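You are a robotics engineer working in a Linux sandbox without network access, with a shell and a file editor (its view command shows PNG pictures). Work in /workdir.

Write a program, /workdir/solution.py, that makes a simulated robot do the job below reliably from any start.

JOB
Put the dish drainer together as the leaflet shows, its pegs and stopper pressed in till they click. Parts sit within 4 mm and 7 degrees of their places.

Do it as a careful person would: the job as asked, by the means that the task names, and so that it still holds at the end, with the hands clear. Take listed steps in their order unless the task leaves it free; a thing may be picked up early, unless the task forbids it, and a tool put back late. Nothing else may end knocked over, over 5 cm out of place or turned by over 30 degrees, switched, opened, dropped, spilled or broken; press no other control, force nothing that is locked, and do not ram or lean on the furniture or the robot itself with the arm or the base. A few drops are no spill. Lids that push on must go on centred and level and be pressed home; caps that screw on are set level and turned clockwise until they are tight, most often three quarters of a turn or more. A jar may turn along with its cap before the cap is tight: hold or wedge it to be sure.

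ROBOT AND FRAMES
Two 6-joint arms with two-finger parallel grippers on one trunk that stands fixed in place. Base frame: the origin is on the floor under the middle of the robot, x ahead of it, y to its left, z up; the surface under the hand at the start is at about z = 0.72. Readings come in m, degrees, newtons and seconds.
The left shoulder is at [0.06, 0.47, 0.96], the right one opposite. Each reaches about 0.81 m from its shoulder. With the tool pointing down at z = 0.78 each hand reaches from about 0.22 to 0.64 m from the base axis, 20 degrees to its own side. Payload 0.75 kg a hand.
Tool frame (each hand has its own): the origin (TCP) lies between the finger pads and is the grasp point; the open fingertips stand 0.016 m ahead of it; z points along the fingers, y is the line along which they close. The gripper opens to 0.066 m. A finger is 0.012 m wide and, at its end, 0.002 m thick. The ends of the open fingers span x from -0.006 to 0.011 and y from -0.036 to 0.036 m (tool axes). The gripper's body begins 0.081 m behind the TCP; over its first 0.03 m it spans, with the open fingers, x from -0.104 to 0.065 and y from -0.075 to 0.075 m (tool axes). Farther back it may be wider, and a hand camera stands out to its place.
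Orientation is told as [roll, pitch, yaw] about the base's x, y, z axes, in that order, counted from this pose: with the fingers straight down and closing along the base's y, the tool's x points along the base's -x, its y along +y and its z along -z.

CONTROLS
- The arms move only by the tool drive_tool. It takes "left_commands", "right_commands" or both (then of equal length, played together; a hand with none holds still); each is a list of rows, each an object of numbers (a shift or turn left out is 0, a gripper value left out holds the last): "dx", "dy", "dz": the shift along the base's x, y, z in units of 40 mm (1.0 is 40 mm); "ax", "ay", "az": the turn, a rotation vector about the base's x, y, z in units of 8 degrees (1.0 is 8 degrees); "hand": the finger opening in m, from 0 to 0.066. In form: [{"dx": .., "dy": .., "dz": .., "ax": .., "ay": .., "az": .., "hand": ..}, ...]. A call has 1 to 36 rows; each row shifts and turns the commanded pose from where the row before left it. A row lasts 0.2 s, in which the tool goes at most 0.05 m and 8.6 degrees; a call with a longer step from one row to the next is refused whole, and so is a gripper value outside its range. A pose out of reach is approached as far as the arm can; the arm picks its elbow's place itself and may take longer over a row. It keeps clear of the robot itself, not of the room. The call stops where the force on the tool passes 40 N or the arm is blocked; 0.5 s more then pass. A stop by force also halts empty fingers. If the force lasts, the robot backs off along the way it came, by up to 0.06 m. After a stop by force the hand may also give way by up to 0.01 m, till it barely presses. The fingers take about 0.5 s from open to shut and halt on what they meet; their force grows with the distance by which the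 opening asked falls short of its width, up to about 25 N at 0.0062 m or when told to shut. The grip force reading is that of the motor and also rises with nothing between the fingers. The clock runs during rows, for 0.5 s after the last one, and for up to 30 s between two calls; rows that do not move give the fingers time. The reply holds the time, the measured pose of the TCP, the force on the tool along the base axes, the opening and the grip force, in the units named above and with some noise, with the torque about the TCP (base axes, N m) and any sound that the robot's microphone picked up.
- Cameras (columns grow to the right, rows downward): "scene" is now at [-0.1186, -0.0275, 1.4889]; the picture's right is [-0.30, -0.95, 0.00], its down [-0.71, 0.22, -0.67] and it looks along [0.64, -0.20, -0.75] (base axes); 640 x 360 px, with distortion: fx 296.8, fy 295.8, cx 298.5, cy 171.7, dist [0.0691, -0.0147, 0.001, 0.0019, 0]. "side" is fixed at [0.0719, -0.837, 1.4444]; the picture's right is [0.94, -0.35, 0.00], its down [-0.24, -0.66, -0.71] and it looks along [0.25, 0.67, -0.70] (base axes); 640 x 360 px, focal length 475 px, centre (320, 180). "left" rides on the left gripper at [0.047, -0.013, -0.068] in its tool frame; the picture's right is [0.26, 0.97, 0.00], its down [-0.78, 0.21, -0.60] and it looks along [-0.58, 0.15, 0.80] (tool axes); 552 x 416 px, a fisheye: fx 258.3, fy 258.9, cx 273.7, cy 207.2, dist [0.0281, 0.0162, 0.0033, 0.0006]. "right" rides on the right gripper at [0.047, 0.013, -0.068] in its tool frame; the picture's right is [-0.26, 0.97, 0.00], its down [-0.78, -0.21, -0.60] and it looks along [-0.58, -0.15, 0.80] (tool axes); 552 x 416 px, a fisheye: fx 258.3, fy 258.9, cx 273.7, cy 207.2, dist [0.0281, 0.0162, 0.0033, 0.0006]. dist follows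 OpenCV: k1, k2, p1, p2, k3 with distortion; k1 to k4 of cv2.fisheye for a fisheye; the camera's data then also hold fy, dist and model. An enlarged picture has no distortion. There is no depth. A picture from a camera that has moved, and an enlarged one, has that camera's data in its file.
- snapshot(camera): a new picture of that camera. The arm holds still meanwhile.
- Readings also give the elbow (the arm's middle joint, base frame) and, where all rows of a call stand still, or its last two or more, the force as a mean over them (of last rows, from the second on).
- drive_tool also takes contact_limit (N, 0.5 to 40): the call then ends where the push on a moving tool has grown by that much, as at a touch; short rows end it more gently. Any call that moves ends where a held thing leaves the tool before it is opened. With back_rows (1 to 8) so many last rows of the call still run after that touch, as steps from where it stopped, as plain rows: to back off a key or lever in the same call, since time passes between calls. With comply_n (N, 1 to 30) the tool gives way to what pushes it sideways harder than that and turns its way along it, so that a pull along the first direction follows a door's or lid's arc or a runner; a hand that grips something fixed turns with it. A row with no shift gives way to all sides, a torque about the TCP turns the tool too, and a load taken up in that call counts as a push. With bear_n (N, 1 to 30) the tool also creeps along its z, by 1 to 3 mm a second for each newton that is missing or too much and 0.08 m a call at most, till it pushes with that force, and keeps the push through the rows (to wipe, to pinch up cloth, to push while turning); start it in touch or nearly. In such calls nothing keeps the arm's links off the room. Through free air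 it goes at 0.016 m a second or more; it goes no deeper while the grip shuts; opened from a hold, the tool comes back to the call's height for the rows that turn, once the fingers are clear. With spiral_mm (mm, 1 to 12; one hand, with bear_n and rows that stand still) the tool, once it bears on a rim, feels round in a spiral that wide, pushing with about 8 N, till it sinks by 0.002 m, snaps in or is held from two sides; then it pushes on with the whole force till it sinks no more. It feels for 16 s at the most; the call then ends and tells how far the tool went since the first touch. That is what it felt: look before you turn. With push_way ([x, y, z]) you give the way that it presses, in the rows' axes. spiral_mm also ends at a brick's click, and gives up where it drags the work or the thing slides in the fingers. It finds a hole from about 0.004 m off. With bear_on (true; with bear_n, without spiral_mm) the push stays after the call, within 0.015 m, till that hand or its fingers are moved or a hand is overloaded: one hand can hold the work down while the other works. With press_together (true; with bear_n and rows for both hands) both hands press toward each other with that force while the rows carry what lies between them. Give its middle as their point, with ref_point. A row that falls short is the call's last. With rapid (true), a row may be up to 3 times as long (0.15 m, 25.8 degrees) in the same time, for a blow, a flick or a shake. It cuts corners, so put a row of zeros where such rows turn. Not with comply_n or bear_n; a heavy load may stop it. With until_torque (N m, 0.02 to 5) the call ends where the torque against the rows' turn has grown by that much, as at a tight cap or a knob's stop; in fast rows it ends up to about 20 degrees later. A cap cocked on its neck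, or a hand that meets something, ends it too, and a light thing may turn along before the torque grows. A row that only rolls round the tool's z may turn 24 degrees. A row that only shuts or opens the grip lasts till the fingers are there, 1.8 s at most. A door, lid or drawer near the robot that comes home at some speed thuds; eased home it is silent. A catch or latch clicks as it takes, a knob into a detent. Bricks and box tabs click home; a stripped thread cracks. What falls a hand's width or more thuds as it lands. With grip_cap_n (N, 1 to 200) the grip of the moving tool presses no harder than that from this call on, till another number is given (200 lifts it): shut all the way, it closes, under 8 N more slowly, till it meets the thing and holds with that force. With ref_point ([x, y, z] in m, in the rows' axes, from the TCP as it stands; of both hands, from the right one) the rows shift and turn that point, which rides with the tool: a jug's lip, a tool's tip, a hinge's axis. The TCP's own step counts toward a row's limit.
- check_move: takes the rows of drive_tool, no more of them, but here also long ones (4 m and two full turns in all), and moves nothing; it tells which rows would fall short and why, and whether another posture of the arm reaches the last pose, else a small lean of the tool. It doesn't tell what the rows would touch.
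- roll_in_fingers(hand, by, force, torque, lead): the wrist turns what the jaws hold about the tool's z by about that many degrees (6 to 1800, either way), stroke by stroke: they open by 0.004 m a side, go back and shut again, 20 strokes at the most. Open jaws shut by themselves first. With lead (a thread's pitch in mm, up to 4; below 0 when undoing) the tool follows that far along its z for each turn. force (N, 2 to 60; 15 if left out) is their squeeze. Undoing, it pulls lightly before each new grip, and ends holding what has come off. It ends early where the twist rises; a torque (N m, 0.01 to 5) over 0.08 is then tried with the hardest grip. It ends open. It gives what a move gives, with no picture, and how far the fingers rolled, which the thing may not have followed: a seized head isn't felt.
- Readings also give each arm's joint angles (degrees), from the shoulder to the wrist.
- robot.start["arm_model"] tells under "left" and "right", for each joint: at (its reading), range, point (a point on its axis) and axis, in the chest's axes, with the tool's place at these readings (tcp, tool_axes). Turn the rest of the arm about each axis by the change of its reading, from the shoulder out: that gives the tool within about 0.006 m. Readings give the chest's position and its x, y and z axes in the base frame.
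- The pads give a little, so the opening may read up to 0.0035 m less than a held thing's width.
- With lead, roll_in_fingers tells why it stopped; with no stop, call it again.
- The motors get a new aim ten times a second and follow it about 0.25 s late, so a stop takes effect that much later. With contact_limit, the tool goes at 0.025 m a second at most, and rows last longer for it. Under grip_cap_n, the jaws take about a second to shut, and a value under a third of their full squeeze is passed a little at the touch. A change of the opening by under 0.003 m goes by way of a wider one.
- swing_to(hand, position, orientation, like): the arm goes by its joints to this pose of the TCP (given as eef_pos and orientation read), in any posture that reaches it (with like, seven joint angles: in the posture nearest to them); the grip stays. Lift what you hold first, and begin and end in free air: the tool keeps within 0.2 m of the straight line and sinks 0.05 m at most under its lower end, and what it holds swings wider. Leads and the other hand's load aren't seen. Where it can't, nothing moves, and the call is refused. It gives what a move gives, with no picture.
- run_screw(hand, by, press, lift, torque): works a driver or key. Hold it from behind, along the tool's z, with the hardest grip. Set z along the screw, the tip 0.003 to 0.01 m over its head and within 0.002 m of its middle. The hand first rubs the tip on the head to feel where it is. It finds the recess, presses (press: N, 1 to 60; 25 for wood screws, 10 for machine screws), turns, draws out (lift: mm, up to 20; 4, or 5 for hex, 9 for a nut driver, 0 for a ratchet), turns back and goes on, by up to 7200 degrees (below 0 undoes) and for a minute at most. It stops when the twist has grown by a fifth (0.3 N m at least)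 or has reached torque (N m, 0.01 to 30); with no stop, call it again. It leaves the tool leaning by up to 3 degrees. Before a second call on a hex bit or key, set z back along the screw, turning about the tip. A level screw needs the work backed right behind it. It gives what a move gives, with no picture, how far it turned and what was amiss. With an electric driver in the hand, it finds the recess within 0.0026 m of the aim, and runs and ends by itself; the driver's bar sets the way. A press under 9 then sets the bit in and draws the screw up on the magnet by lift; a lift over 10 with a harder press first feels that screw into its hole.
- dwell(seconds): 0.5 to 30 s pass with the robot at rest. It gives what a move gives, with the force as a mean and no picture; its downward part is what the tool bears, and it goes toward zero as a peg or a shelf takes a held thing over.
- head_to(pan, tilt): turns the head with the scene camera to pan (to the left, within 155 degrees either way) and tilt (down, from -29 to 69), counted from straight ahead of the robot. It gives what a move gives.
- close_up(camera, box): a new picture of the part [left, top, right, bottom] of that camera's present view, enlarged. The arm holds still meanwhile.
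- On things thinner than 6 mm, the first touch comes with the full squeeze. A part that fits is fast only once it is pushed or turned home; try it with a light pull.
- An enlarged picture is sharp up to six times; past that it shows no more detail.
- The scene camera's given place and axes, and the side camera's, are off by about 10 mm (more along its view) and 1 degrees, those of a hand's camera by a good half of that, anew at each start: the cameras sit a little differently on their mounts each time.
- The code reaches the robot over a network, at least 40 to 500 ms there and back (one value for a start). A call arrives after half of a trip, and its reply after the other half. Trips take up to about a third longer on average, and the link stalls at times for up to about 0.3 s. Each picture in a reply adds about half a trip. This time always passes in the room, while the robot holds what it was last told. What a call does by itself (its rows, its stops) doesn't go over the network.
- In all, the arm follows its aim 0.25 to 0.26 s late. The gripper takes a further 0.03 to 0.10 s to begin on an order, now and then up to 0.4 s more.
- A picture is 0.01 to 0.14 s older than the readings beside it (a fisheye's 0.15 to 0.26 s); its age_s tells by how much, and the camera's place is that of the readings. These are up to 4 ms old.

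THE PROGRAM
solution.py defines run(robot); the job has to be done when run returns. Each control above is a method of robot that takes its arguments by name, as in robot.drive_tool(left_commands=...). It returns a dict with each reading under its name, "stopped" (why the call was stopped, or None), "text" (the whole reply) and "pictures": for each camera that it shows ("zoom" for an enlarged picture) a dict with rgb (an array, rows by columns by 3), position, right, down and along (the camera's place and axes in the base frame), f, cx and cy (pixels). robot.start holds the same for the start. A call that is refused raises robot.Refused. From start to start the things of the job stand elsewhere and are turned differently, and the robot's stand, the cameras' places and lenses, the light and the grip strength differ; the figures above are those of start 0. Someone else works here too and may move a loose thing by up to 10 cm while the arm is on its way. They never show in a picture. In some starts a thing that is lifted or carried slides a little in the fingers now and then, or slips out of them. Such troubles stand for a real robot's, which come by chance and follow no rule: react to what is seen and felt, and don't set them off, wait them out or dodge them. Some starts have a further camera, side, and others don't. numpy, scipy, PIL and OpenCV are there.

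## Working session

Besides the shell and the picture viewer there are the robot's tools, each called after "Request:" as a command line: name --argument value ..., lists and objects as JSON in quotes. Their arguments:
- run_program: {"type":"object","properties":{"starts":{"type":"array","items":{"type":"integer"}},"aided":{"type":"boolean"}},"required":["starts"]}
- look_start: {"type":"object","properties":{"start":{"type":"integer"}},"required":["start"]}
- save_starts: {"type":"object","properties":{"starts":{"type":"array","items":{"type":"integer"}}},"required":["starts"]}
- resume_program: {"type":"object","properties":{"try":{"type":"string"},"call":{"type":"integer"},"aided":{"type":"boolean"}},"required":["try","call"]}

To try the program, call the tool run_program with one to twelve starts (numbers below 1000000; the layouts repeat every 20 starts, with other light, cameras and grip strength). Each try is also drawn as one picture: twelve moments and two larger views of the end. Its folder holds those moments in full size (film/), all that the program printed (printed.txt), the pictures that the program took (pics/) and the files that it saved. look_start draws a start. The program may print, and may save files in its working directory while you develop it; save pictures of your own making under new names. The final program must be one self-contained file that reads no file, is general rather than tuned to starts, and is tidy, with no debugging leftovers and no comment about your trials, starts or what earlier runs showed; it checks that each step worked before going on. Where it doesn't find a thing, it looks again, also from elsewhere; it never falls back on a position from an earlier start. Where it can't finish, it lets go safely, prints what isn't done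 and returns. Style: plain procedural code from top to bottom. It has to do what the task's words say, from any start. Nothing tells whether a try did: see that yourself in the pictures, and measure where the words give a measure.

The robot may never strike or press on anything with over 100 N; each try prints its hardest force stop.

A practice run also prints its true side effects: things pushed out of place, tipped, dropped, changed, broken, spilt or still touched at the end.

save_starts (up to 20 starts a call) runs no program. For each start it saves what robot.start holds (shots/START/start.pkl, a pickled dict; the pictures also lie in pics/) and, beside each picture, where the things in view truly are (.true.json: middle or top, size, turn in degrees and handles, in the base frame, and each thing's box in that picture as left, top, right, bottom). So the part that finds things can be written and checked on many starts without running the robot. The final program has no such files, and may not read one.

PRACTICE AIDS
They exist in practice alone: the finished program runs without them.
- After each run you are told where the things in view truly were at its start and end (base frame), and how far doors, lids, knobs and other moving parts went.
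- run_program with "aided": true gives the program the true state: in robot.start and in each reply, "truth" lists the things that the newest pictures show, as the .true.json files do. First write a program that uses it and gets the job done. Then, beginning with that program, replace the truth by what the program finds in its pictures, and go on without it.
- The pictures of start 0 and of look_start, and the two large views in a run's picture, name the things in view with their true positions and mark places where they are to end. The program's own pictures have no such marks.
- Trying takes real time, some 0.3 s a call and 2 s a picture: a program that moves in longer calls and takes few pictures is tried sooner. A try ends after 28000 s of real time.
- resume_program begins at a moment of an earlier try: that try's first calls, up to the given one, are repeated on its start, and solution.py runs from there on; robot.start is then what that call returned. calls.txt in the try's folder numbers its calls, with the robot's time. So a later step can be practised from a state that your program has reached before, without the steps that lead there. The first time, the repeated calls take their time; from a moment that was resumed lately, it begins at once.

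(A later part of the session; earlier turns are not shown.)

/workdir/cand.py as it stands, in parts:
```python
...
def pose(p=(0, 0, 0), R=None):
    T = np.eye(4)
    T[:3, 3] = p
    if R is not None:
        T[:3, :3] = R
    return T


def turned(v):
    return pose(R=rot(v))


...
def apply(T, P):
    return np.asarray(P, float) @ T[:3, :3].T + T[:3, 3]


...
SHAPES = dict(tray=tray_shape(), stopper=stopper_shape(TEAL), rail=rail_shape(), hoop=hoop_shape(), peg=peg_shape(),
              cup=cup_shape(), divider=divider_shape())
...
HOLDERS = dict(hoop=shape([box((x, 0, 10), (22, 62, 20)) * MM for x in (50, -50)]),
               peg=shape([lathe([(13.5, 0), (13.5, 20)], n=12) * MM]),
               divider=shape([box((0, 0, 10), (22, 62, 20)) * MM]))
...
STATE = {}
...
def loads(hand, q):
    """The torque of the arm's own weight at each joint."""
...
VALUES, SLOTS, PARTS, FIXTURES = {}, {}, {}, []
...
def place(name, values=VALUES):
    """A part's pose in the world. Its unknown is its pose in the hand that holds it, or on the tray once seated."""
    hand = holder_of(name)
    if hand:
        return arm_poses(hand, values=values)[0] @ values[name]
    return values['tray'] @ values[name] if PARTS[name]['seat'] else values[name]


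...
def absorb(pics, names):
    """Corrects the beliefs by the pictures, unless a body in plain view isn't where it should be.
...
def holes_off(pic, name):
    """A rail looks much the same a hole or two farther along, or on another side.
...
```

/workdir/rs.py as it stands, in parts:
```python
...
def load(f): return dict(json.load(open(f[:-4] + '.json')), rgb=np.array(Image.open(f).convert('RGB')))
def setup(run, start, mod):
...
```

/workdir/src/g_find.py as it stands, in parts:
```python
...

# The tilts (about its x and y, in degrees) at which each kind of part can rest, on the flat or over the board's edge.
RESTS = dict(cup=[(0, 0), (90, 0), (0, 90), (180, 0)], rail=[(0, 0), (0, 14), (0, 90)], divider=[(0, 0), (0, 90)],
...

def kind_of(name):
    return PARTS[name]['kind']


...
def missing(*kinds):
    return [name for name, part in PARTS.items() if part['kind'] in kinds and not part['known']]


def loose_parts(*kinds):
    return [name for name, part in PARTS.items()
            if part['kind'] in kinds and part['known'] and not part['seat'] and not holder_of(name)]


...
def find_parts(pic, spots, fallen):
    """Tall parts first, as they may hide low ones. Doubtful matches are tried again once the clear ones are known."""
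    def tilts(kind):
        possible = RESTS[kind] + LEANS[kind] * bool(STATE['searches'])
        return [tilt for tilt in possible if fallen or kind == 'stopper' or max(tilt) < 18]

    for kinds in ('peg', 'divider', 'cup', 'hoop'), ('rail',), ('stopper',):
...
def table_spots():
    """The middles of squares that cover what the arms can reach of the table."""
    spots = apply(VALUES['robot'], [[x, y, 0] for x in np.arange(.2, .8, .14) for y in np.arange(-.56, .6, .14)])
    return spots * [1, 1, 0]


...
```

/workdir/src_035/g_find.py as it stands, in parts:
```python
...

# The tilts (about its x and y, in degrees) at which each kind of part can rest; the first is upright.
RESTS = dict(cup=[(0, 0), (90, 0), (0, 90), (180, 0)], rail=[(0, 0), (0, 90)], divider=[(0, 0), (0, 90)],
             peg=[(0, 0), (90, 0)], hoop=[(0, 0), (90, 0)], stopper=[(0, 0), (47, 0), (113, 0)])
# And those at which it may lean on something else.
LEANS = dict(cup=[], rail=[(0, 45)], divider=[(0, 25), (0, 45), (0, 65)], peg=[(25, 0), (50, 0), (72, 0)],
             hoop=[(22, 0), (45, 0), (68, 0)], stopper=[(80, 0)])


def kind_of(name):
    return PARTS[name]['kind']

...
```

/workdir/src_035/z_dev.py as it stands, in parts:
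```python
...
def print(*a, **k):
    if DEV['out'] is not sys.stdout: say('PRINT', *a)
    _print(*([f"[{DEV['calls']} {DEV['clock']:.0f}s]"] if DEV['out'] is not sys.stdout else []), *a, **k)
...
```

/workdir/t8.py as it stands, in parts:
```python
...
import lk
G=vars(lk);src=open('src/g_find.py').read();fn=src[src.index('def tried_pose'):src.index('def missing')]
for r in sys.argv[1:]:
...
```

View /tmp/m.png

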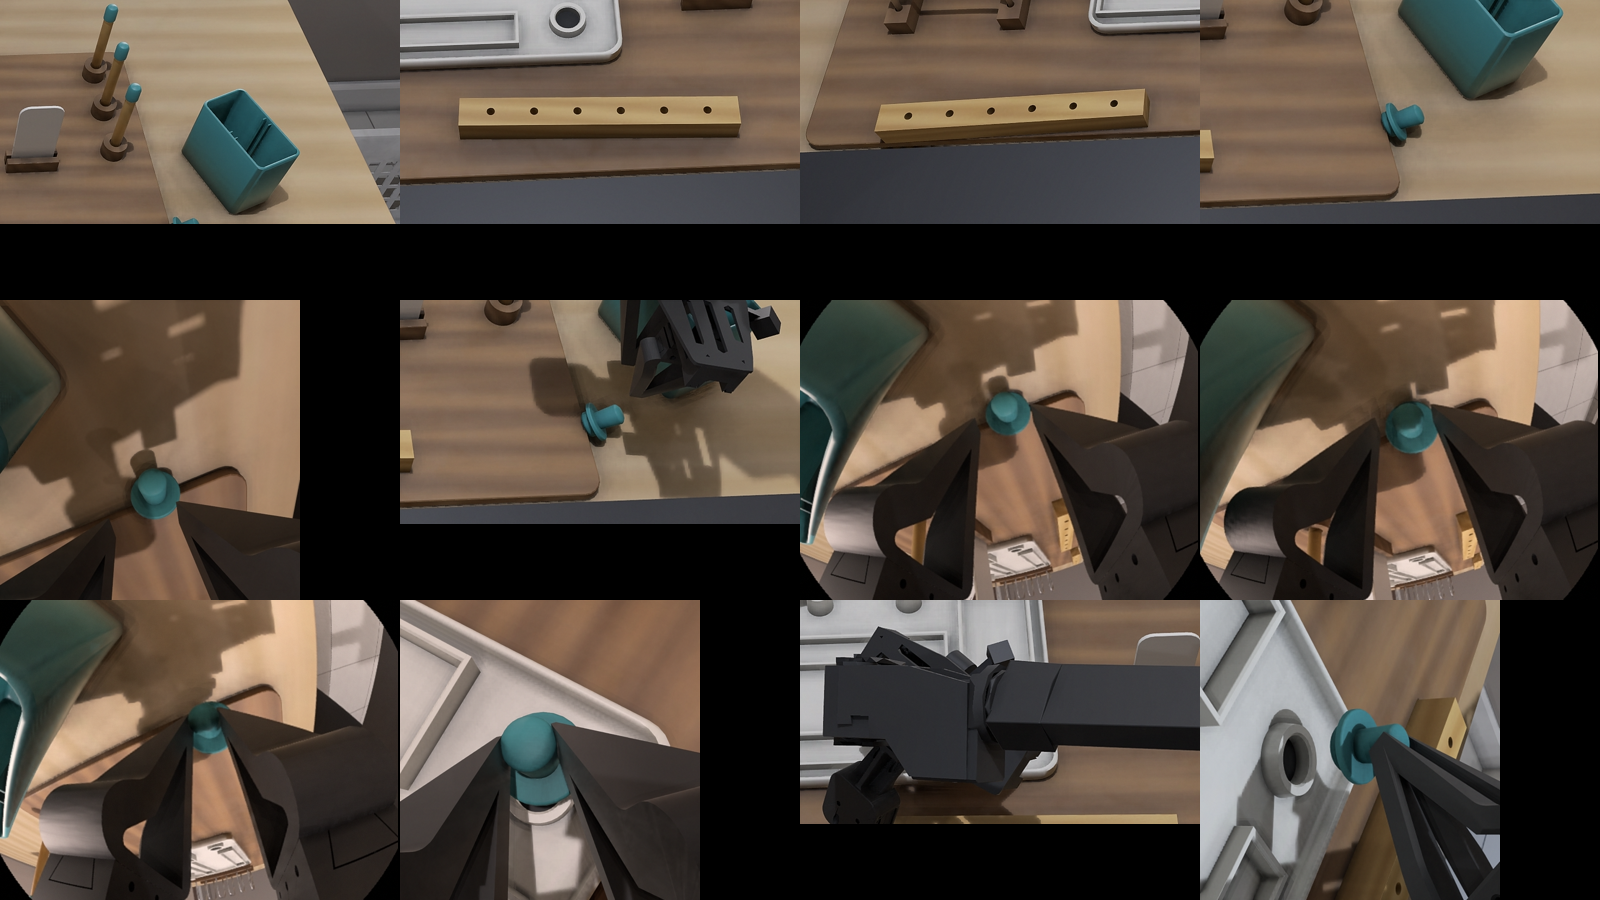

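```bash
cd /workdir && python3 - <<'EOF'
def sub(p, old, new):
    s=open(p).read(); assert s.count(old)==1, (p, old, s.count(old)); open(p,'w').write(s.replace(old,new))
g='src/g_find.py'
s=open(g).read()
old=s[s.index('# The tilts (about its x and y'):s.index('def kind_of(')]
sub(g,old,"""# The tilts (about its x and y, in degrees) at which each kind of part can rest; the first is upright.
RESTS = dict(cup=[(0, 0), (90, 0), (0, 90), (180, 0)], rail=[(0, 0), (0, 90)], divider=[(0, 0), (0, 90)],
             peg=[(0, 0), (90, 0)], hoop=[(0, 0), (90, 0)], stopper=[(0, 0), (47, 0), (113, 0)])
# Those at which it may stand across the board's edge, and those at which it may lean on something else.
TIPS = dict(cup=[(10, 0), (0, 10)], rail=[(0, 14)])
LEANS = dict(cup=[], rail=[(0, 28), (0, 45), (0, 72)], divider=[(0, 25), (0, 45), (0, 65)],
             peg=[(25, 0), (50, 0), (72, 0)], hoop=[(22, 0), (45, 0), (68, 0)], stopper=[(80, 0)])


""")
sub(g,"""        possible = RESTS[kind] + LEANS[kind] * bool(STATE['searches'])
        return [tilt for tilt in possible if fallen or kind == 'stopper' or max(tilt) < 18]
""","""        upright, *others = RESTS[kind] + LEANS[kind] * bool(STATE['searches'])
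        return [upright] + TIPS.get(kind, []) + others * (fallen or kind == 'stopper')
""")
EOF
cat src/[a-k]_*.py > cand.py; awk 'length>120' cand.py
cat > rh.py <<'EOF'
"""holes_off on logged looks: false moves, and whether quarter turns are undone"""
import os; os.environ['OMP_NUM_THREADS'] = os.environ['OPENBLAS_NUM_THREADS'] = '1'
import sys, glob, pickle, zlib, re, collections, numpy as np, cv2
import cand as S
cv2.setNumThreads(1)
C = collections.Counter()
for run in sorted(glob.glob('runs/03[39]_*'))[int(sys.argv[1])::2]:
    ns = re.findall(r'\] L(\d+) [^\n]*s:rail', open(run + '/out.txt').read())
    for n in ns:
        f = f'{run}/looks/{n}.pkl'
        if not os.path.exists(f) or int(n) > 110: continue
        d = pickle.loads(zlib.decompress(open(f, 'rb').read()))
        name = d['names'][-1]
        if not name.startswith('rail'): continue
        for a, b in ((S.VALUES, d['V']), (S.SLOTS, d['S']), (S.PARTS, d['P']), (S.ARMS, d['A'])): a.clear(); a.update(b)
        S.STATE.update(d['ST']); S.FIXTURES[:] = [(S.HOLDERS.get(k, S.LEAFLET), T) for k, T in d['F']]
        pic = [dict(p, rgb=cv2.imdecode(j, 1)[:, :, ::-1].copy()) for p, j in zip(d['pics'], d['jp']) if p['camera'] == 'scene'][0]
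        S.absorb([pic], [name])
        m = S.holes_off(pic, name); C['looks'] += 1
        if m is not None: print(run, n, 'MOVE', m[:3, 3].round(3), m[2, 2].round(1))
        k = 1 + C['looks'] % 3; mid = S.SHAPES['rail']['middle']
        Q = S.pose(mid) @ S.turned(S.EY * k * np.pi / 2) @ S.pose(-mid)
        S.VALUES[name] = S.VALUES[name] @ Q; m = S.holes_off(pic, name)
        C['none' if m is None else 'undone' if np.allclose(Q @ m, np.eye(4), atol=1e-6) else 'shift' if m[2, 2] > .5 else 'wrong turn'] += 1
print(C)
EOF
time (timeout 150 python3 rh.py 0 & timeout 150 python3 rh.py 1; wait)
```

```text
runs/033_start808 27 MOVE [-0.    -0.102 -0.   ] 1.0
runs/033_start808 28 MOVE [-0.    -0.034 -0.   ] 1.0
runs/039_start1009 16 MOVE [-0.    -0.034 -0.   ] 1.0
Counter({'looks': 119, 'undone': 116, 'shift': 3})
Counter({'looks': 126, 'undone': 126})
real	0m36.695s
user	1m9.760s
sys	0m0.410s
```

```bash
cd /workdir && cat > rs3.py <<'EOF'
import os; os.environ['OMP_NUM_THREADS'] = os.environ['OPENBLAS_NUM_THREADS'] = '1'
from rs import *
import time
for run in sorted(os.path.dirname(p) for p in glob.glob('runs/03[347]*/pics'))[int(sys.argv[1])::2]:
    lay = int(run.split('start')[1]) % 20
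    S, pic, files = setup(run, str(lay), 'cand'); S.cv2.setNumThreads(1)
    tr = sum((json.load(open(f)) for f in glob.glob(f'shots/{lay}/pics/*.true.json')), []) if isinstance(json.load(open(glob.glob(f'shots/{lay}/pics/*.true.json')[0])), list) else sum((json.load(open(f))['things'] for f in glob.glob(f'shots/{lay}/pics/*.true.json')), [])
    base = next(np.array(t['centre']) for t in tr if 'drainer base' in t['name'])
    for n, p in S.PARTS.items():
        if p['kind'] in ('hoop', 'stopper'): p['kind'] = 'x'
    t0 = time.time(); S.find_parts(pic, S.table_spots(), False); out = []
    for n in S.loose_parts('rail', 'cup'):
        k = S.kind_of(n); T = S.place(n); c = S.apply(T, S.SHAPES[k]['middle'])
        e = min(np.linalg.norm((np.array(t['centre']) - base - c)[:2]) for t in tr if t['name'].endswith(k))
        out.append(f'{k} {e*1000:.0f}mm/{np.degrees(np.arccos(T[2,2])):.0f}')
    print(run[5:], out, S.missing('rail', 'cup', 'peg', 'divider'), round(time.time() - t0), flush=True)
EOF
time (timeout 170 python3 rs3.py 0 & timeout 170 python3 rs3.py 1; wait)
```

```text
033_start802 ['cup 1mm/1', 'rail 1mm/0', 'rail 0mm/0'] [] 5
033_start803 ['cup 3mm/6', 'rail 1mm/4', 'rail 0mm/6'] [] 7
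033_start807 ['cup 1mm/1', 'rail 2mm/14', 'rail 0mm/0'] [] 2
033_start804 ['cup 2mm/7', 'rail 0mm/0', 'rail 1mm/1'] [] 3
033_start808 ['cup 0mm/1', 'rail 0mm/0', 'rail 1mm/0'] [] 2
033_start809 ['cup 1mm/1', 'rail 0mm/1', 'rail 1mm/14'] [] 6
033_start810 ['cup 5mm/8', 'rail 0mm/0', 'rail 0mm/0'] [] 3
033_start814 ['cup 10mm/0', 'rail 0mm/0', 'rail 1mm/0'] [] 2
033_start824 ['cup 4mm/7', 'rail 0mm/0', 'rail 0mm/0'] [] 4
034_start900 ['cup 6mm/6', 'rail 1mm/1', 'rail 1mm/0'] [] 2
034_start904 ['cup 3mm/7', 'rail 0mm/0', 'rail 0mm/0'] [] 5
034_start906 ['cup 1mm/0', 'rail 1mm/0', 'rail 1mm/0'] [] 2
Traceback (most recent call last):
  File "/workdir/rs3.py", line 8, in <module>
    base = next(np.array(t['centre']) for t in tr if 'drainer base' in t['name'])
StopIteration
Traceback (most recent call last):
  File "/workdir/rs3.py", line 8, in <module>
    base = next(np.array(t['centre']) for t in tr if 'drainer base' in t['name'])
StopIteration

real	0m39.143s
user	0m57.406s
sys	0m0.545s
```

```bash
cd /workdir && sed -i "s/base = next(np.array(t\['centre'\]) for t in tr if 'drainer base' in t\['name'\])/base = next(np.array(t['centre']) + d for k, d in (('drainer base', 0), ('work board', [.04, 0, 0]), ('divider', [.05, .245, 0])) for t in tr if k in t['name'])/; s/\[int(sys.argv\[1\])::2\]//" rs3.py && (nohup nice -n 19 python3 rs3.py 0 > /tmp/rs3.txt 2>&1 &) ; cp cand.py final_040.py && cp final_040.py solution.py && cp -r src src_040 && python3 -c "import solution"
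```

```text
(no output)
```

Request:
run_program --starts '[1107,1109,1129,1103,1116,1101,1104,1106,1111,1112,1115,1117]'

```text
start 1107: the program ran to its end; ended at 1464 s after 644 calls; force stops 0; side effects: none; picture: runs/040_start1107/film.png
truly, at the start (base frame, m): bamboo rail middle [0.32, 0.055, 0.742], turned -87.0 degrees; bamboo rail middle [0.266, -0.241, 0.739], turned -101.0 degrees; plate hoop middle [0.402, 0.2, 0.779], turned -90.0 degrees; plate hoop middle [0.44, 0.2, 0.779], turned -90.0 degrees; plate hoop middle [0.478, 0.2, 0.779], turned -90.0 degrees; plate hoop middle [0.516, 0.2, 0.779], turned -90.0 degrees; plate hoop middle [0.554, 0.2, 0.779], turned -90.0 degrees; plate hoop middle [0.592, 0.2, 0.779], turned -90.0 degrees; cutlery cup middle [0.379, -0.453, 0.777], turned -155.0 degrees; cup divider middle [0.435, -0.325, 0.786], turned -90.0 degrees; glass peg middle [0.57, -0.425, 0.792], turned -90.0 degrees; glass peg middle [0.51, -0.425, 0.792], turned -90.0 degrees; glass peg middle [0.45, -0.425, 0.792], turned -90.0 degrees; drain stopper middle [0.245, -0.438, 0.732], turned -59.0 degrees; drainer base middle [0.485, -0.08, 0.742], turned -90.0 degrees; oak work board middle [0.445, -0.08, 0.735], turned -90.0 degrees
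truly, at the end (base frame, m): bamboo rail middle [0.407, -0.041, 0.747], turned -90.0 degrees; bamboo rail middle [0.507, -0.04, 0.747], turned 90.0 degrees; plate hoop middle [0.457, -0.123, 0.784], turned -180.0 degrees; plate hoop middle [0.457, -0.092, 0.784], turned 180.0 degrees; plate hoop middle [0.457, -0.022, 0.784], turned 0.0 degrees; plate hoop middle [0.457, -0.06, 0.784], turned 0.0 degrees; plate hoop middle [0.456, 0.01, 0.784], turned -180.0 degrees; plate hoop middle [0.458, 0.044, 0.784], turned -180.0 degrees; cutlery cup middle [0.522, -0.196, 0.782], turned 90.0 degrees; cup divider middle [0.522, -0.196, 0.795], turned -90.0 degrees; glass peg middle [0.563, -0.04, 0.797], turned -78.0 degrees; glass peg middle [0.563, 0.04, 0.797], turned -90.0 degrees; glass peg middle [0.563, -0.12, 0.797], turned -72.0 degrees; drain stopper middle [0.415, -0.196, 0.751], turned 96.0 degrees
The dish drainer is put together.

start 1109: the program ran to its end; ended at 896 s after 560 calls; force stops 0; side effects: none; picture: runs/040_start1109/film.png
truly, at the start (base frame, m): bamboo rail middle [0.306, 0.162, 0.742], turned -114.0 degrees; bamboo rail middle [0.269, -0.087, 0.74], turned -102.0 degrees; plate hoop middle [0.402, 0.3, 0.779], turned -90.0 degrees; plate hoop middle [0.44, 0.3, 0.779], turned -90.0 degrees; plate hoop middle [0.478, 0.3, 0.779], turned -90.0 degrees; plate hoop middle [0.516, 0.3, 0.779], turned -90.0 degrees; plate hoop middle [0.554, 0.3, 0.779], turned -90.0 degrees; plate hoop middle [0.592, 0.3, 0.779], turned -90.0 degrees; cutlery cup middle [0.545, -0.215, 0.777], turned -90.0 degrees; cup divider middle [0.435, -0.225, 0.786], turned -90.0 degrees; glass peg middle [0.57, -0.325, 0.792],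 turned -90.0 degrees; glass peg middle [0.51, -0.325, 0.792], turned -90.0 degrees; glass peg middle [0.45, -0.325, 0.792], turned -90.0 degrees; drain stopper middle [0.355, -0.353, 0.744], turned -158.0 degrees; oak work board middle [0.445, 0.02, 0.735], turned -90.0 degrees; drainer base middle [0.485, 0.02, 0.742], turned -90.0 degrees
truly, at the end (base frame, m): bamboo rail middle [0.408, 0.06, 0.747], turned -90.0 degrees; bamboo rail middle [0.508, 0.06, 0.747], turned -90.0 degrees; plate hoop middle [0.458, 0.043, 0.784], turned 0.0 degrees; plate hoop middle [0.458, 0.076, 0.784], turned 0.0 degrees; plate hoop middle [0.458, 0.11, 0.784], turned 0.0 degrees; plate hoop middle [0.459, -0.026, 0.784], turned 0.0 degrees; plate hoop middle [0.458, 0.009, 0.784], turned 1.0 degrees; plate hoop middle [0.458, 0.147, 0.784], turned 0.0 degrees; cutlery cup middle [0.522, -0.095, 0.782], turned -90.0 degrees; cup divider middle [0.523, -0.095, 0.795], turned -90.0 degrees; glass peg middle [0.563, 0.06, 0.798], turned -104.0 degrees; glass peg middle [0.563, 0.14, 0.797], turned -63.0 degrees; glass peg middle [0.563, -0.02, 0.797], turned -11.0 degrees; drain stopper middle [0.416, -0.096, 0.751], turned -173.0 degrees
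The dish drainer is put together.

start 1129: the program ran to its end; ended at 990 s after 587 calls; force stops 0; side effects: none; picture: runs/040_start1129/film.png
truly, at the start (base frame, m): bamboo rail middle [0.306, 0.162, 0.742], turned -114.0 degrees; bamboo rail middle [0.269, -0.087, 0.74], turned -102.0 degrees; plate hoop middle [0.402, 0.3, 0.779], turned -90.0 degrees; plate hoop middle [0.44, 0.3, 0.779], turned -90.0 degrees; plate hoop middle [0.478, 0.3, 0.779], turned -90.0 degrees; plate hoop middle [0.516, 0.3, 0.779], turned -90.0 degrees; plate hoop middle [0.554, 0.3, 0.779], turned -90.0 degrees; plate hoop middle [0.592, 0.3, 0.779], turned -90.0 degrees; cutlery cup middle [0.545, -0.215, 0.777], turned -90.0 degrees; cup divider middle [0.435, -0.225, 0.786], turned -90.0 degrees; glass peg middle [0.57, -0.325, 0.792], turned -90.0 degrees; glass peg middle [0.51, -0.325, 0.792], turned -90.0 degrees; glass peg middle [0.45, -0.325, 0.792], turned -90.0 degrees; drain stopper middle [0.355, -0.353, 0.744], turned -158.0 degrees; oak work board middle [0.445, 0.02, 0.735], turned -90.0 degrees; drainer base middle [0.485, 0.02, 0.742], turned -90.0 degrees
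truly, at the end (base frame, m): bamboo rail middle [0.407, 0.06, 0.747], turned -90.0 degrees; bamboo rail middle [0.507, 0.061, 0.747], turned -90.0 degrees; plate hoop middle [0.458, 0.043, 0.784], turned 0.0 degrees; plate hoop middle [0.457, 0.077, 0.784], turned 0.0 degrees; plate hoop middle [0.458, 0.114, 0.784], turned 0.0 degrees; plate hoop middle [0.458, -0.024, 0.784], turned 0.0 degrees; plate hoop middle [0.457, 0.011, 0.784], turned 0.0 degrees; plate hoop middle [0.458, 0.147, 0.784], turned 0.0 degrees; cutlery cup middle [0.522, -0.095, 0.782], turned -90.0 degrees; cup divider middle [0.523, -0.095, 0.795], turned -90.0 degrees; glass peg middle [0.563, 0.06, 0.797], turned -86.0 degrees; glass peg middle [0.564, 0.14, 0.797], turned -61.0 degrees; glass peg middle [0.563, -0.02, 0.797], turned -12.0 degrees; drain stopper middle [0.416, -0.095, 0.751], turned -143.0 degrees
The dish drainer is put together.

start 1103: the program ran to its end; ended at 1320 s after 632 calls; force stops 0; side effects: none; picture: runs/040_start1103/film.png
truly, at the start (base frame, m): bamboo rail middle [0.301, 0.187, 0.732], turned 90.0 degrees; bamboo rail middle [0.397, -0.328, 0.741], turned 118.0 degrees; plate hoop middle [0.452, 0.35, 0.779], turned -90.0 degrees; plate hoop middle [0.49, 0.35, 0.779], turned -90.0 degrees; plate hoop middle [0.528, 0.35, 0.779], turned -90.0 degrees; plate hoop middle [0.566, 0.35, 0.779], turned -90.0 degrees; plate hoop middle [0.604, 0.35, 0.779], turned -90.0 degrees; plate hoop middle [0.642, 0.35, 0.779], turned -90.0 degrees; cutlery cup middle [0.632, -0.371, 0.773], turned 48.0 degrees; cup divider middle [0.485, -0.175, 0.786], turned -90.0 degrees; glass peg middle [0.62, -0.275, 0.792], turned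 -90.0 degrees; glass peg middle [0.56, -0.275, 0.792], turned -90.0 degrees; glass peg middle [0.5, -0.275, 0.792], turned -90.0 degrees; drain stopper middle [0.524, -0.229, 0.744], turned -12.0 degrees; oak work board middle [0.495, 0.07, 0.735], turned -90.0 degrees; drainer base middle [0.535, 0.07, 0.742], turned -90.0 degrees
truly, at the end (base frame, m): bamboo rail middle [0.457, 0.11, 0.747], turned 90.0 degrees; bamboo rail middle [0.557, 0.11, 0.747], turned -90.0 degrees; plate hoop middle [0.507, 0.092, 0.784], turned 0.0 degrees; plate hoop middle [0.507, 0.129, 0.784], turned 0.0 degrees; plate hoop middle [0.506, 0.025, 0.784], turned 0.0 degrees; plate hoop middle [0.507, 0.059, 0.784], turned 0.0 degrees; plate hoop middle [0.506, 0.162, 0.784], turned 0.0 degrees; plate hoop middle [0.507, 0.197, 0.784], turned -180.0 degrees; cutlery cup middle [0.571, -0.047, 0.782], turned 90.0 degrees; cup divider middle [0.571, -0.046, 0.795], turned -90.0 degrees; glass peg middle [0.613, 0.029, 0.797], turned -16.0 degrees; glass peg middle [0.613, 0.19, 0.797], turned 16.0 degrees; glass peg middle [0.613, 0.11, 0.797], turned -44.0 degrees; drain stopper middle [0.465, -0.046, 0.751], turned 124.0 degrees
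Trouble: the left arm was stopped: stopped in row 5 (left hand): the held thing left the tool; the commanded pose is now the measured one
The dish drainer is put together.

start 1116: the program ran to its end; ended at 940 s after 558 calls; force stops 0; side effects: none; picture: runs/040_start1116/film.png
truly, at the start (base frame, m): bamboo rail middle [0.244, 0.279, 0.742], turned 91.0 degrees; bamboo rail middle [0.27, -0.065, 0.742], turned -92.0 degrees; plate hoop middle [0.352, 0.35, 0.779], turned -90.0 degrees; plate hoop middle [0.39, 0.35, 0.779], turned -90.0 degrees; plate hoop middle [0.428, 0.35, 0.779], turned -90.0 degrees; plate hoop middle [0.466, 0.35, 0.779], turned -90.0 degrees; plate hoop middle [0.504, 0.35, 0.779], turned -90.0 degrees; plate hoop middle [0.542, 0.35, 0.779], turned -90.0 degrees; cutlery cup middle [0.421, -0.368, 0.772], turned -65.0 degrees; cup divider middle [0.385, -0.175, 0.786], turned -90.0 degrees; glass peg middle [0.52, -0.275, 0.792], turned -90.0 degrees; glass peg middle [0.46, -0.275, 0.792], turned -90.0 degrees; glass peg middle [0.4, -0.275, 0.792], turned -90.0 degrees; drain stopper middle [0.29, -0.333, 0.737], turned 95.0 degrees; oak work board middle [0.395, 0.07, 0.735], turned -90.0 degrees; drainer base middle [0.435, 0.07, 0.742], turned -90.0 degrees
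truly, at the end (base frame, m): bamboo rail middle [0.457, 0.11, 0.747], turned 90.0 degrees; bamboo rail middle [0.357, 0.11, 0.747], turned -90.0 degrees; plate hoop middle [0.408, 0.025, 0.784], turned 0.0 degrees; plate hoop middle [0.408, 0.061, 0.784], turned 0.0 degrees; plate hoop middle [0.408, 0.093, 0.784], turned 0.0 degrees; plate hoop middle [0.408, 0.124, 0.784], turned 0.0 degrees; plate hoop middle [0.407, 0.193, 0.784], turned 0.0 degrees; plate hoop middle [0.408, 0.159, 0.784], turned 0.0 degrees; cutlery cup middle [0.472, -0.046, 0.782], turned -90.0 degrees; cup divider middle [0.472, -0.045, 0.795], turned -90.0 degrees; glass peg middle [0.513, 0.11, 0.797], turned -122.0 degrees; glass peg middle [0.513, 0.029, 0.798], turned -32.0 degrees; glass peg middle [0.513, 0.19, 0.797], turned 73.0 degrees; drain stopper middle [0.365, -0.046, 0.751], turned -177.0 degrees
The dish drainer is put together.

start 1101: the program ran to its end; ended at 997 s after 579 calls; force stops 0; side effects: none; picture: runs/040_start1101/film.png
truly, at the start (base frame, m): bamboo rail middle [0.32, 0.155, 0.742], turned -87.0 degrees; bamboo rail middle [0.32, -0.115, 0.742], turned -92.0 degrees; plate hoop middle [0.402, 0.3, 0.779], turned -90.0 degrees; plate hoop middle [0.44, 0.3, 0.779], turned -90.0 degrees; plate hoop middle [0.478, 0.3, 0.779], turned -90.0 degrees; plate hoop middle [0.516, 0.3, 0.779], turned -90.0 degrees; plate hoop middle [0.554, 0.3, 0.779], turned -90.0 degrees; plate hoop middle [0.592, 0.3, 0.779], turned -90.0 degrees; cutlery cup middle [0.518, -0.239, 0.777], turned -61.0 degrees; cup divider middle [0.435, -0.225, 0.786], turned -90.0 degrees; glass peg middle [0.57, -0.325, 0.792], turned -90.0 degrees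; glass peg middle [0.51, -0.325, 0.792], turned -90.0 degrees; glass peg middle [0.45, -0.325, 0.792], turned -90.0 degrees; drain stopper middle [0.285, -0.345, 0.744], turned 24.0 degrees; drainer base middle [0.485, 0.02, 0.742], turned -90.0 degrees; oak work board middle [0.445, 0.02, 0.735], turned -90.0 degrees
truly, at the end (base frame, m): bamboo rail middle [0.407, 0.06, 0.747], turned -90.0 degrees; bamboo rail middle [0.507, 0.061, 0.747], turned -90.0 degrees; plate hoop middle [0.458, 0.012, 0.784], turned 0.0 degrees; plate hoop middle [0.457, 0.045, 0.784], turned 0.0 degrees; plate hoop middle [0.457, -0.025, 0.784], turned 0.0 degrees; plate hoop middle [0.457, 0.077, 0.784], turned 1.0 degrees; plate hoop middle [0.457, 0.111, 0.784], turned 0.0 degrees; plate hoop middle [0.457, 0.145, 0.784], turned 1.0 degrees; cutlery cup middle [0.522, -0.095, 0.782], turned -90.0 degrees; cup divider middle [0.523, -0.096, 0.795], turned -90.0 degrees; glass peg middle [0.563, 0.06, 0.797], turned -86.0 degrees; glass peg middle [0.563, 0.141, 0.797], turned -61.0 degrees; glass peg middle [0.563, -0.02, 0.797], turned -116.0 degrees; drain stopper middle [0.415, -0.096, 0.751], turned 54.0 degrees
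The dish drainer is put together.

start 1104: the program ran to its end; ended at 1021 s after 599 calls; force stops 0; side effects: none; picture: runs/040_start1104/film.png
truly, at the start (base frame, m): bamboo rail middle [0.373, 0.347, 0.742], turned 92.0 degrees; bamboo rail middle [0.37, -0.065, 0.742], turned -92.0 degrees; plate hoop middle [0.452, 0.35, 0.779], turned -90.0 degrees; plate hoop middle [0.49, 0.35, 0.779], turned -90.0 degrees; plate hoop middle [0.528, 0.35, 0.779], turned -90.0 degrees; plate hoop middle [0.566, 0.35, 0.779], turned -90.0 degrees; plate hoop middle [0.604, 0.35, 0.779], turned -90.0 degrees; plate hoop middle [0.642, 0.35, 0.779], turned -90.0 degrees; cutlery cup middle [0.413, -0.359, 0.773], turned 61.0 degrees; cup divider middle [0.485, -0.175, 0.786], turned -90.0 degrees; glass peg middle [0.62, -0.275, 0.792], turned -90.0 degrees; glass peg middle [0.56, -0.275, 0.792], turned -90.0 degrees; glass peg middle [0.5, -0.275, 0.792], turned -90.0 degrees; drain stopper middle [0.308, -0.213, 0.734], turned -162.0 degrees; oak work board middle [0.495, 0.07, 0.735], turned -90.0 degrees; drainer base middle [0.535, 0.07, 0.742], turned -90.0 degrees
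truly, at the end (base frame, m): bamboo rail middle [0.457, 0.11, 0.747], turned 90.0 degrees; bamboo rail middle [0.557, 0.11, 0.747], turned -90.0 degrees; plate hoop middle [0.508, 0.128, 0.784], turned -180.0 degrees; plate hoop middle [0.507, 0.025, 0.784], turned 0.0 degrees; plate hoop middle [0.507, 0.059, 0.784], turned 0.0 degrees; plate hoop middle [0.507, 0.095, 0.784], turned 0.0 degrees; plate hoop middle [0.507, 0.159, 0.784], turned 0.0 degrees; plate hoop middle [0.507, 0.195, 0.784], turned -180.0 degrees; cutlery cup middle [0.572, -0.046, 0.782], turned -90.0 degrees; cup divider middle [0.572, -0.045, 0.795], turned -90.0 degrees; glass peg middle [0.614, 0.03, 0.797], turned -121.0 degrees; glass peg middle [0.613, 0.11, 0.798], turned 4.0 degrees; glass peg middle [0.613, 0.19, 0.797], turned 48.0 degrees; drain stopper middle [0.465, -0.046, 0.751], turned -88.0 degrees
Trouble: the rail 2 has been moved
The dish drainer is put together.

start 1106: the program ran to its end; ended at 1105 s after 594 calls; force stops 0; side effects: none; picture: runs/040_start1106/film.png
truly, at the start (base frame, m): bamboo rail middle [0.307, 0.07, 0.732], turned -87.0 degrees; bamboo rail middle [0.376, -0.078, 0.742], turned 98.0 degrees; plate hoop middle [0.452, 0.3, 0.779], turned -90.0 degrees; plate hoop middle [0.49, 0.3, 0.779], turned -90.0 degrees; plate hoop middle [0.528, 0.3, 0.779], turned -90.0 degrees; plate hoop middle [0.566, 0.3, 0.779], turned -90.0 degrees; plate hoop middle [0.604, 0.3, 0.779], turned -90.0 degrees; plate hoop middle [0.642, 0.3, 0.779], turned -90.0 degrees; cutlery cup middle [0.642, -0.248, 0.777], turned -108.0 degrees; cup divider middle [0.485, -0.225, 0.786], turned -90.0 degrees; glass peg middle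 [0.62, -0.325, 0.792], turned -90.0 degrees; glass peg middle [0.56, -0.325, 0.792], turned -90.0 degrees; glass peg middle [0.5, -0.325, 0.792], turned -90.0 degrees; drain stopper middle [0.313, -0.236, 0.734], turned 2.0 degrees; oak work board middle [0.495, 0.02, 0.735], turned -90.0 degrees; drainer base middle [0.535, 0.02, 0.742], turned -90.0 degrees
truly, at the end (base frame, m): bamboo rail middle [0.557, 0.061, 0.747], turned -90.0 degrees; bamboo rail middle [0.457, 0.061, 0.747], turned 90.0 degrees; plate hoop middle [0.507, 0.076, 0.784], turned 0.0 degrees; plate hoop middle [0.508, 0.009, 0.784], turned 0.0 degrees; plate hoop middle [0.507, -0.023, 0.784], turned 0.0 degrees; plate hoop middle [0.507, 0.045, 0.784], turned 0.0 degrees; plate hoop middle [0.507, 0.111, 0.784], turned 0.0 degrees; plate hoop middle [0.508, 0.145, 0.784], turned -180.0 degrees; cutlery cup middle [0.572, -0.095, 0.782], turned -90.0 degrees; cup divider middle [0.572, -0.095, 0.795], turned 90.0 degrees; glass peg middle [0.613, -0.02, 0.797], turned -105.0 degrees; glass peg middle [0.613, 0.141, 0.797], turned -13.0 degrees; glass peg middle [0.613, 0.061, 0.798], turned -85.0 degrees; drain stopper middle [0.466, -0.096, 0.751], turned 63.0 degrees
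truly, parts that move: brown mailer right inner wall turns from 90 (shut) to 0 (open) degrees: 0 at the start, 0 to 0 on the way, 0 at the end
The dish drainer is put together.

start 1111: the program ran to its end; ended at 992 s after 576 calls; force stops 0; side effects: none; picture: runs/040_start1111/film.png
truly, at the start (base frame, m): bamboo rail middle [0.305, 0.229, 0.742], turned -98.0 degrees; bamboo rail middle [0.287, -0.214, 0.742], turned 107.0 degrees; plate hoop middle [0.402, 0.3, 0.779], turned -90.0 degrees; plate hoop middle [0.44, 0.3, 0.779], turned -90.0 degrees; plate hoop middle [0.478, 0.3, 0.779], turned -90.0 degrees; plate hoop middle [0.516, 0.3, 0.779], turned -90.0 degrees; plate hoop middle [0.554, 0.3, 0.779], turned -90.0 degrees; plate hoop middle [0.592, 0.3, 0.779], turned -90.0 degrees; cutlery cup middle [0.574, -0.227, 0.777], turned -5.0 degrees; cup divider middle [0.435, -0.225, 0.786], turned -90.0 degrees; glass peg middle [0.57, -0.325, 0.792], turned -90.0 degrees; glass peg middle [0.51, -0.325, 0.792], turned -90.0 degrees; glass peg middle [0.45, -0.325, 0.792], turned -90.0 degrees; drain stopper middle [0.296, -0.032, 0.744], turned -175.0 degrees; oak work board middle [0.445, 0.02, 0.735], turned -90.0 degrees; drainer base middle [0.485, 0.02, 0.742], turned -90.0 degrees
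truly, at the end (base frame, m): bamboo rail middle [0.407, 0.06, 0.747], turned -90.0 degrees; bamboo rail middle [0.507, 0.06, 0.747], turned 90.0 degrees; plate hoop middle [0.457, 0.041, 0.784], turned 0.0 degrees; plate hoop middle [0.457, 0.079, 0.784], turned 0.0 degrees; plate hoop middle [0.456, 0.109, 0.784], turned 0.0 degrees; plate hoop middle [0.457, -0.025, 0.784], turned 0.0 degrees; plate hoop middle [0.456, 0.007, 0.784], turned 0.0 degrees; plate hoop middle [0.456, 0.144, 0.784], turned 0.0 degrees; cutlery cup middle [0.522, -0.096, 0.782], turned -90.0 degrees; cup divider middle [0.522, -0.096, 0.795], turned -90.0 degrees; glass peg middle [0.563, 0.06, 0.797], turned -103.0 degrees; glass peg middle [0.563, 0.14, 0.797], turned -59.0 degrees; glass peg middle [0.563, -0.02, 0.797], turned -103.0 degrees; drain stopper middle [0.415, -0.096, 0.751], turned 171.0 degrees
The dish drainer is put together.

start 1112: the program ran to its end; ended at 1243 s after 670 calls; force stops 0; side effects: none; picture: runs/040_start1112/film.png
truly, at the start (base frame, m): bamboo rail middle [0.383, 0.138, 0.742], turned -99.0 degrees; bamboo rail middle [0.396, -0.268, 0.742], turned 78.0 degrees; plate hoop middle [0.502, 0.3, 0.779], turned -90.0 degrees; plate hoop middle [0.54, 0.3, 0.779], turned -90.0 degrees; plate hoop middle [0.578, 0.3, 0.779], turned -90.0 degrees; plate hoop middle [0.616, 0.3, 0.779], turned -90.0 degrees; plate hoop middle [0.654, 0.3, 0.779], turned -90.0 degrees; plate hoop middle [0.692, 0.3, 0.779], turned -90.0 degrees; cutlery cup middle [0.768, -0.284, 0.767], turned 43.0 degrees; cup divider middle [0.535, -0.225, 0.786], turned -90.0 degrees; glass peg middle [0.67, -0.325, 0.792], turned -90.0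 degrees; glass peg middle [0.61, -0.325, 0.792], turned -90.0 degrees; glass peg middle [0.55, -0.325, 0.792], turned -90.0 degrees; drain stopper middle [0.695, -0.391, 0.736], turned 105.0 degrees
truly, at the end (base frame, m): bamboo rail middle [0.469, 0.071, 0.747], turned -89.0 degrees; bamboo rail middle [0.569, 0.072, 0.747], turned 91.0 degrees; plate hoop middle [0.52, 0.02, 0.784], turned 1.0 degrees; plate hoop middle [0.521, -0.014, 0.784], turned 1.0 degrees; plate hoop middle [0.519, 0.088, 0.784], turned 1.0 degrees; plate hoop middle [0.52, 0.054, 0.784], turned -179.0 degrees; plate hoop middle [0.517, 0.122, 0.784], turned -179.0 degrees; plate hoop middle [0.517, 0.156, 0.784], turned -180.0 degrees; cutlery cup middle [0.587, -0.084, 0.782], turned 91.0 degrees; cup divider middle [0.587, -0.084, 0.795], turned -88.0 degrees; glass peg middle [0.627, -0.007, 0.797], turned -89.0 degrees; glass peg middle [0.624, 0.153, 0.798], turned 17.0 degrees; glass peg middle [0.625, 0.073, 0.797], turned 119.0 degrees; drain stopper middle [0.48, -0.086, 0.751], turned 161.0 degrees
The dish drainer is put together.

start 1115: the program ran to its end; ended at 997 s after 578 calls; force stops 0; side effects: none; picture: runs/040_start1115/film.png
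truly, at the start (base frame, m): bamboo rail middle [0.319, 0.132, 0.742], turned 94.0 degrees; bamboo rail middle [0.326, -0.155, 0.742], turned -82.0 degrees; plate hoop middle [0.402, 0.3, 0.779], turned -90.0 degrees; plate hoop middle [0.44, 0.3, 0.779], turned -90.0 degrees; plate hoop middle [0.478, 0.3, 0.779], turned -90.0 degrees; plate hoop middle [0.516, 0.3, 0.779], turned -90.0 degrees; plate hoop middle [0.554, 0.3, 0.779], turned -90.0 degrees; plate hoop middle [0.592, 0.3, 0.779], turned -90.0 degrees; cutlery cup middle [0.558, -0.416, 0.773], turned 164.0 degrees; cup divider middle [0.435, -0.225, 0.786], turned -90.0 degrees; glass peg middle [0.57, -0.325, 0.792], turned -90.0 degrees; glass peg middle [0.51, -0.325, 0.792], turned -90.0 degrees; glass peg middle [0.45, -0.325, 0.792], turned -90.0 degrees; drain stopper middle [0.662, -0.314, 0.734], turned -2.0 degrees; oak work board middle [0.445, 0.02, 0.735], turned -90.0 degrees; drainer base middle [0.485, 0.02, 0.742], turned -90.0 degrees
truly, at the end (base frame, m): bamboo rail middle [0.407, 0.06, 0.747], turned 90.0 degrees; bamboo rail middle [0.507, 0.06, 0.747], turned -90.0 degrees; plate hoop middle [0.458, 0.043, 0.784], turned 1.0 degrees; plate hoop middle [0.458, 0.077, 0.784], turned 1.0 degrees; plate hoop middle [0.458, -0.027, 0.784], turned 0.0 degrees; plate hoop middle [0.458, 0.113, 0.784], turned 0.0 degrees; plate hoop middle [0.457, 0.009, 0.784], turned 0.0 degrees; plate hoop middle [0.457, 0.143, 0.784], turned 0.0 degrees; cutlery cup middle [0.522, -0.096, 0.782], turned 90.0 degrees; cup divider middle [0.523, -0.095, 0.795], turned -90.0 degrees; glass peg middle [0.563, 0.14, 0.797], turned -5.0 degrees; glass peg middle [0.564, -0.02, 0.797], turned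 -102.0 degrees; glass peg middle [0.563, 0.06, 0.797], turned 47.0 degrees; drain stopper middle [0.416, -0.096, 0.751], turned 179.0 degrees
The dish drainer is put together.

start 1117: the program ran to its end; ended at 1046 s after 551 calls; force stops 0; side effects: none; picture: runs/040_start1117/film.png
truly, at the start (base frame, m): bamboo rail middle [0.32, 0.105, 0.742], turned -87.0 degrees; bamboo rail middle [0.37, -0.337, 0.742], turned 81.0 degrees; plate hoop middle [0.402, 0.25, 0.779], turned -90.0 degrees; plate hoop middle [0.44, 0.25, 0.779], turned -90.0 degrees; plate hoop middle [0.478, 0.25, 0.779], turned -90.0 degrees; plate hoop middle [0.516, 0.25, 0.779], turned -90.0 degrees; plate hoop middle [0.554, 0.25, 0.779], turned -90.0 degrees; plate hoop middle [0.592, 0.25, 0.779], turned -90.0 degrees; cutlery cup middle [0.541, -0.467, 0.773], turned 12.0 degrees; cup divider middle [0.435, -0.275, 0.786], turned -90.0 degrees; glass peg middle [0.57, -0.375, 0.792], turned -90.0 degrees; glass peg middle [0.51, -0.375, 0.792], turned -90.0 degrees; glass peg middle [0.45, -0.375, 0.792], turned -90.0 degrees; drain stopper middle [0.306, -0.35, 0.744], turned -122.0 degrees; drainer base middle [0.485, -0.03, 0.742], turned -90.0 degrees; oak work board middle [0.445, -0.03, 0.735], turned -90.0 degrees
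truly, at the end (base frame, m): bamboo rail middle [0.407, 0.01, 0.747], turned -90.0 degrees; bamboo rail middle [0.507, 0.01, 0.747], turned 90.0 degrees; plate hoop middle [0.457, -0.007, 0.784], turned 0.0 degrees; plate hoop middle [0.457, 0.027, 0.784], turned 0.0 degrees; plate hoop middle [0.458, -0.039, 0.784], turned 0.0 degrees; plate hoop middle [0.457, -0.073, 0.784], turned 0.0 degrees; plate hoop middle [0.457, 0.059, 0.784], turned 0.0 degrees; plate hoop middle [0.458, 0.097, 0.784], turned 180.0 degrees; cutlery cup middle [0.522, -0.146, 0.782], turned 90.0 degrees; cup divider middle [0.522, -0.147, 0.795], turned -90.0 degrees; glass peg middle [0.564, 0.01, 0.797], turned -89.0 degrees; glass peg middle [0.564, 0.09, 0.797], turned -122.0 degrees; glass peg middle [0.563, -0.07, 0.797], turned -28.0 degrees; drain stopper middle [0.416, -0.146, 0.751], turned -92.0 degrees
The dish drainer is put together.
```

```bash
cd /workdir; cat /tmp/rs3.txt | cut -c1-110; pgrep -fa rs3.py; cmp solution.py final_040.py && cmp solution.py runs/040_start1109/solution.py && echo "solution.py is the build that ran"; grep -nE "open\(|pickle|truth|DEV|TODO|print\(" solution.py; grep -nE "^(import|from) " solution.py; awk 'length>120' solution.py | wc -l
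```

```text
033_start802 ['cup 1mm/1', 'rail 1mm/0', 'rail 0mm/0'] [] 6
033_start803 ['cup 3mm/6', 'rail 1mm/4', 'rail 0mm/6'] [] 7
033_start804 ['cup 2mm/7', 'rail 0mm/0', 'rail 1mm/1'] [] 3
033_start807 ['cup 1mm/1', 'rail 2mm/14', 'rail 0mm/0'] [] 2
033_start808 ['cup 0mm/1', 'rail 0mm/0', 'rail 1mm/0'] [] 2
033_start809 ['cup 1mm/1', 'rail 0mm/1', 'rail 1mm/14'] [] 6
033_start810 ['cup 5mm/8', 'rail 0mm/0', 'rail 0mm/0'] [] 3
033_start812 ['cup 3mm/1', 'rail 0mm/1', 'rail 1mm/1'] [] 5
033_start814 ['cup 10mm/0', 'rail 0mm/0', 'rail 1mm/0'] [] 2
033_start818 ['cup 0mm/6', 'rail 0mm/0', 'rail 0mm/0'] [] 5
033_start824 ['cup 4mm/7', 'rail 0mm/0', 'rail 0mm/0'] [] 4
033_start832 ['cup 1mm/0', 'rail 0mm/0', 'rail 0mm/1'] [] 4
034_start900 ['cup 6mm/6', 'rail 1mm/1', 'rail 1mm/0'] [] 2
034_start901 ['cup 1mm/1', 'rail 0mm/0', 'rail 0mm/0'] [] 3
034_start904 ['cup 3mm/7', 'rail 0mm/0', 'rail 0mm/0'] [] 5
034_start905 ['cup 3mm/6', 'rail 0mm/0', 'rail 0mm/1'] [] 2
034_start906 ['cup 1mm/0', 'rail 1mm/0', 'rail 1mm/0'] [] 2
034_start911 ['cup 1mm/0', 'rail 2mm/4', 'rail 0mm/1'] [] 2
034_start912 ['cup 2mm/0', 'rail 0mm/1', 'rail 0mm/0'] [] 10
034_start913 ['cup 1mm/1', 'rail 0mm/1', 'rail 0mm/1'] [] 4
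034_start915 ['cup 1mm/6', 'rail 0mm/1', 'rail 0mm/0'] [] 2
034_start916 ['cup 2mm/11', 'rail 1mm/1', 'rail 1mm/0'] [] 2
034_start917 ['cup 4mm/6', 'rail 0mm/1', 'rail 1mm/1'] [] 2
034_start919 ['cup 0mm/1', 'rail 1mm/0', 'rail 2mm/2'] [] 2
037_start1000 ['cup 5mm/6', 'rail 1mm/2', 'rail 0mm/0'] [] 2
037_start1002 ['cup 0mm/1', 'rail 1mm/0', 'rail 0mm/1'] [] 2
037_start1003 ['cup 1mm/6', 'rail 1mm/1', 'rail 0mm/5'] [] 13
037_start1005 ['cup 2mm/6', 'rail 0mm/0', 'rail 0mm/1'] [] 15
037_start1007 ['cup 0mm/1', 'rail 1mm/14', 'rail 1mm/1'] [] 5
037_start1008 ['cup 0mm/1', 'rail 0mm/0', 'rail 0mm/0'] [] 3
037_start1009 ['cup 2mm/1', 'rail 1mm/6', 'rail 1mm/13'] [] 2
037_start1010 ['cup 3mm/8', 'rail 0mm/0', 'rail 0mm/1'] [] 2
037_start1013 ['cup 0mm/0', 'rail 0mm/1', 'rail 0mm/0'] [] 3
037_start1014 ['cup 0mm/0', 'rail 0mm/1', 'rail 0mm/1'] [] 2
037_start1016 ['cup 1mm/11', 'rail 0mm/1', 'rail 1mm/0'] [] 2
037_start1018 ['cup 2mm/6', 'rail 1mm/1', 'rail 0mm/0'] [] 2
solution.py is the build that ran
2486:        print('Trouble:', trouble)
2517:        print('The dish drainer is put together.')
2521:    print('Not done:', ', '.join(f'{kind} {i + 1}' for kind, i in SEATS if not part_in((kind, i))) or 'the last check')
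7:from contextlib import suppress
8:from itertools import islice, product
10:import numpy as np
11:import cv2
12:from scipy.linalg import eigh
13:from scipy.spatial import ConvexHull
14:from scipy.spatial.transform import Rotation
0
```

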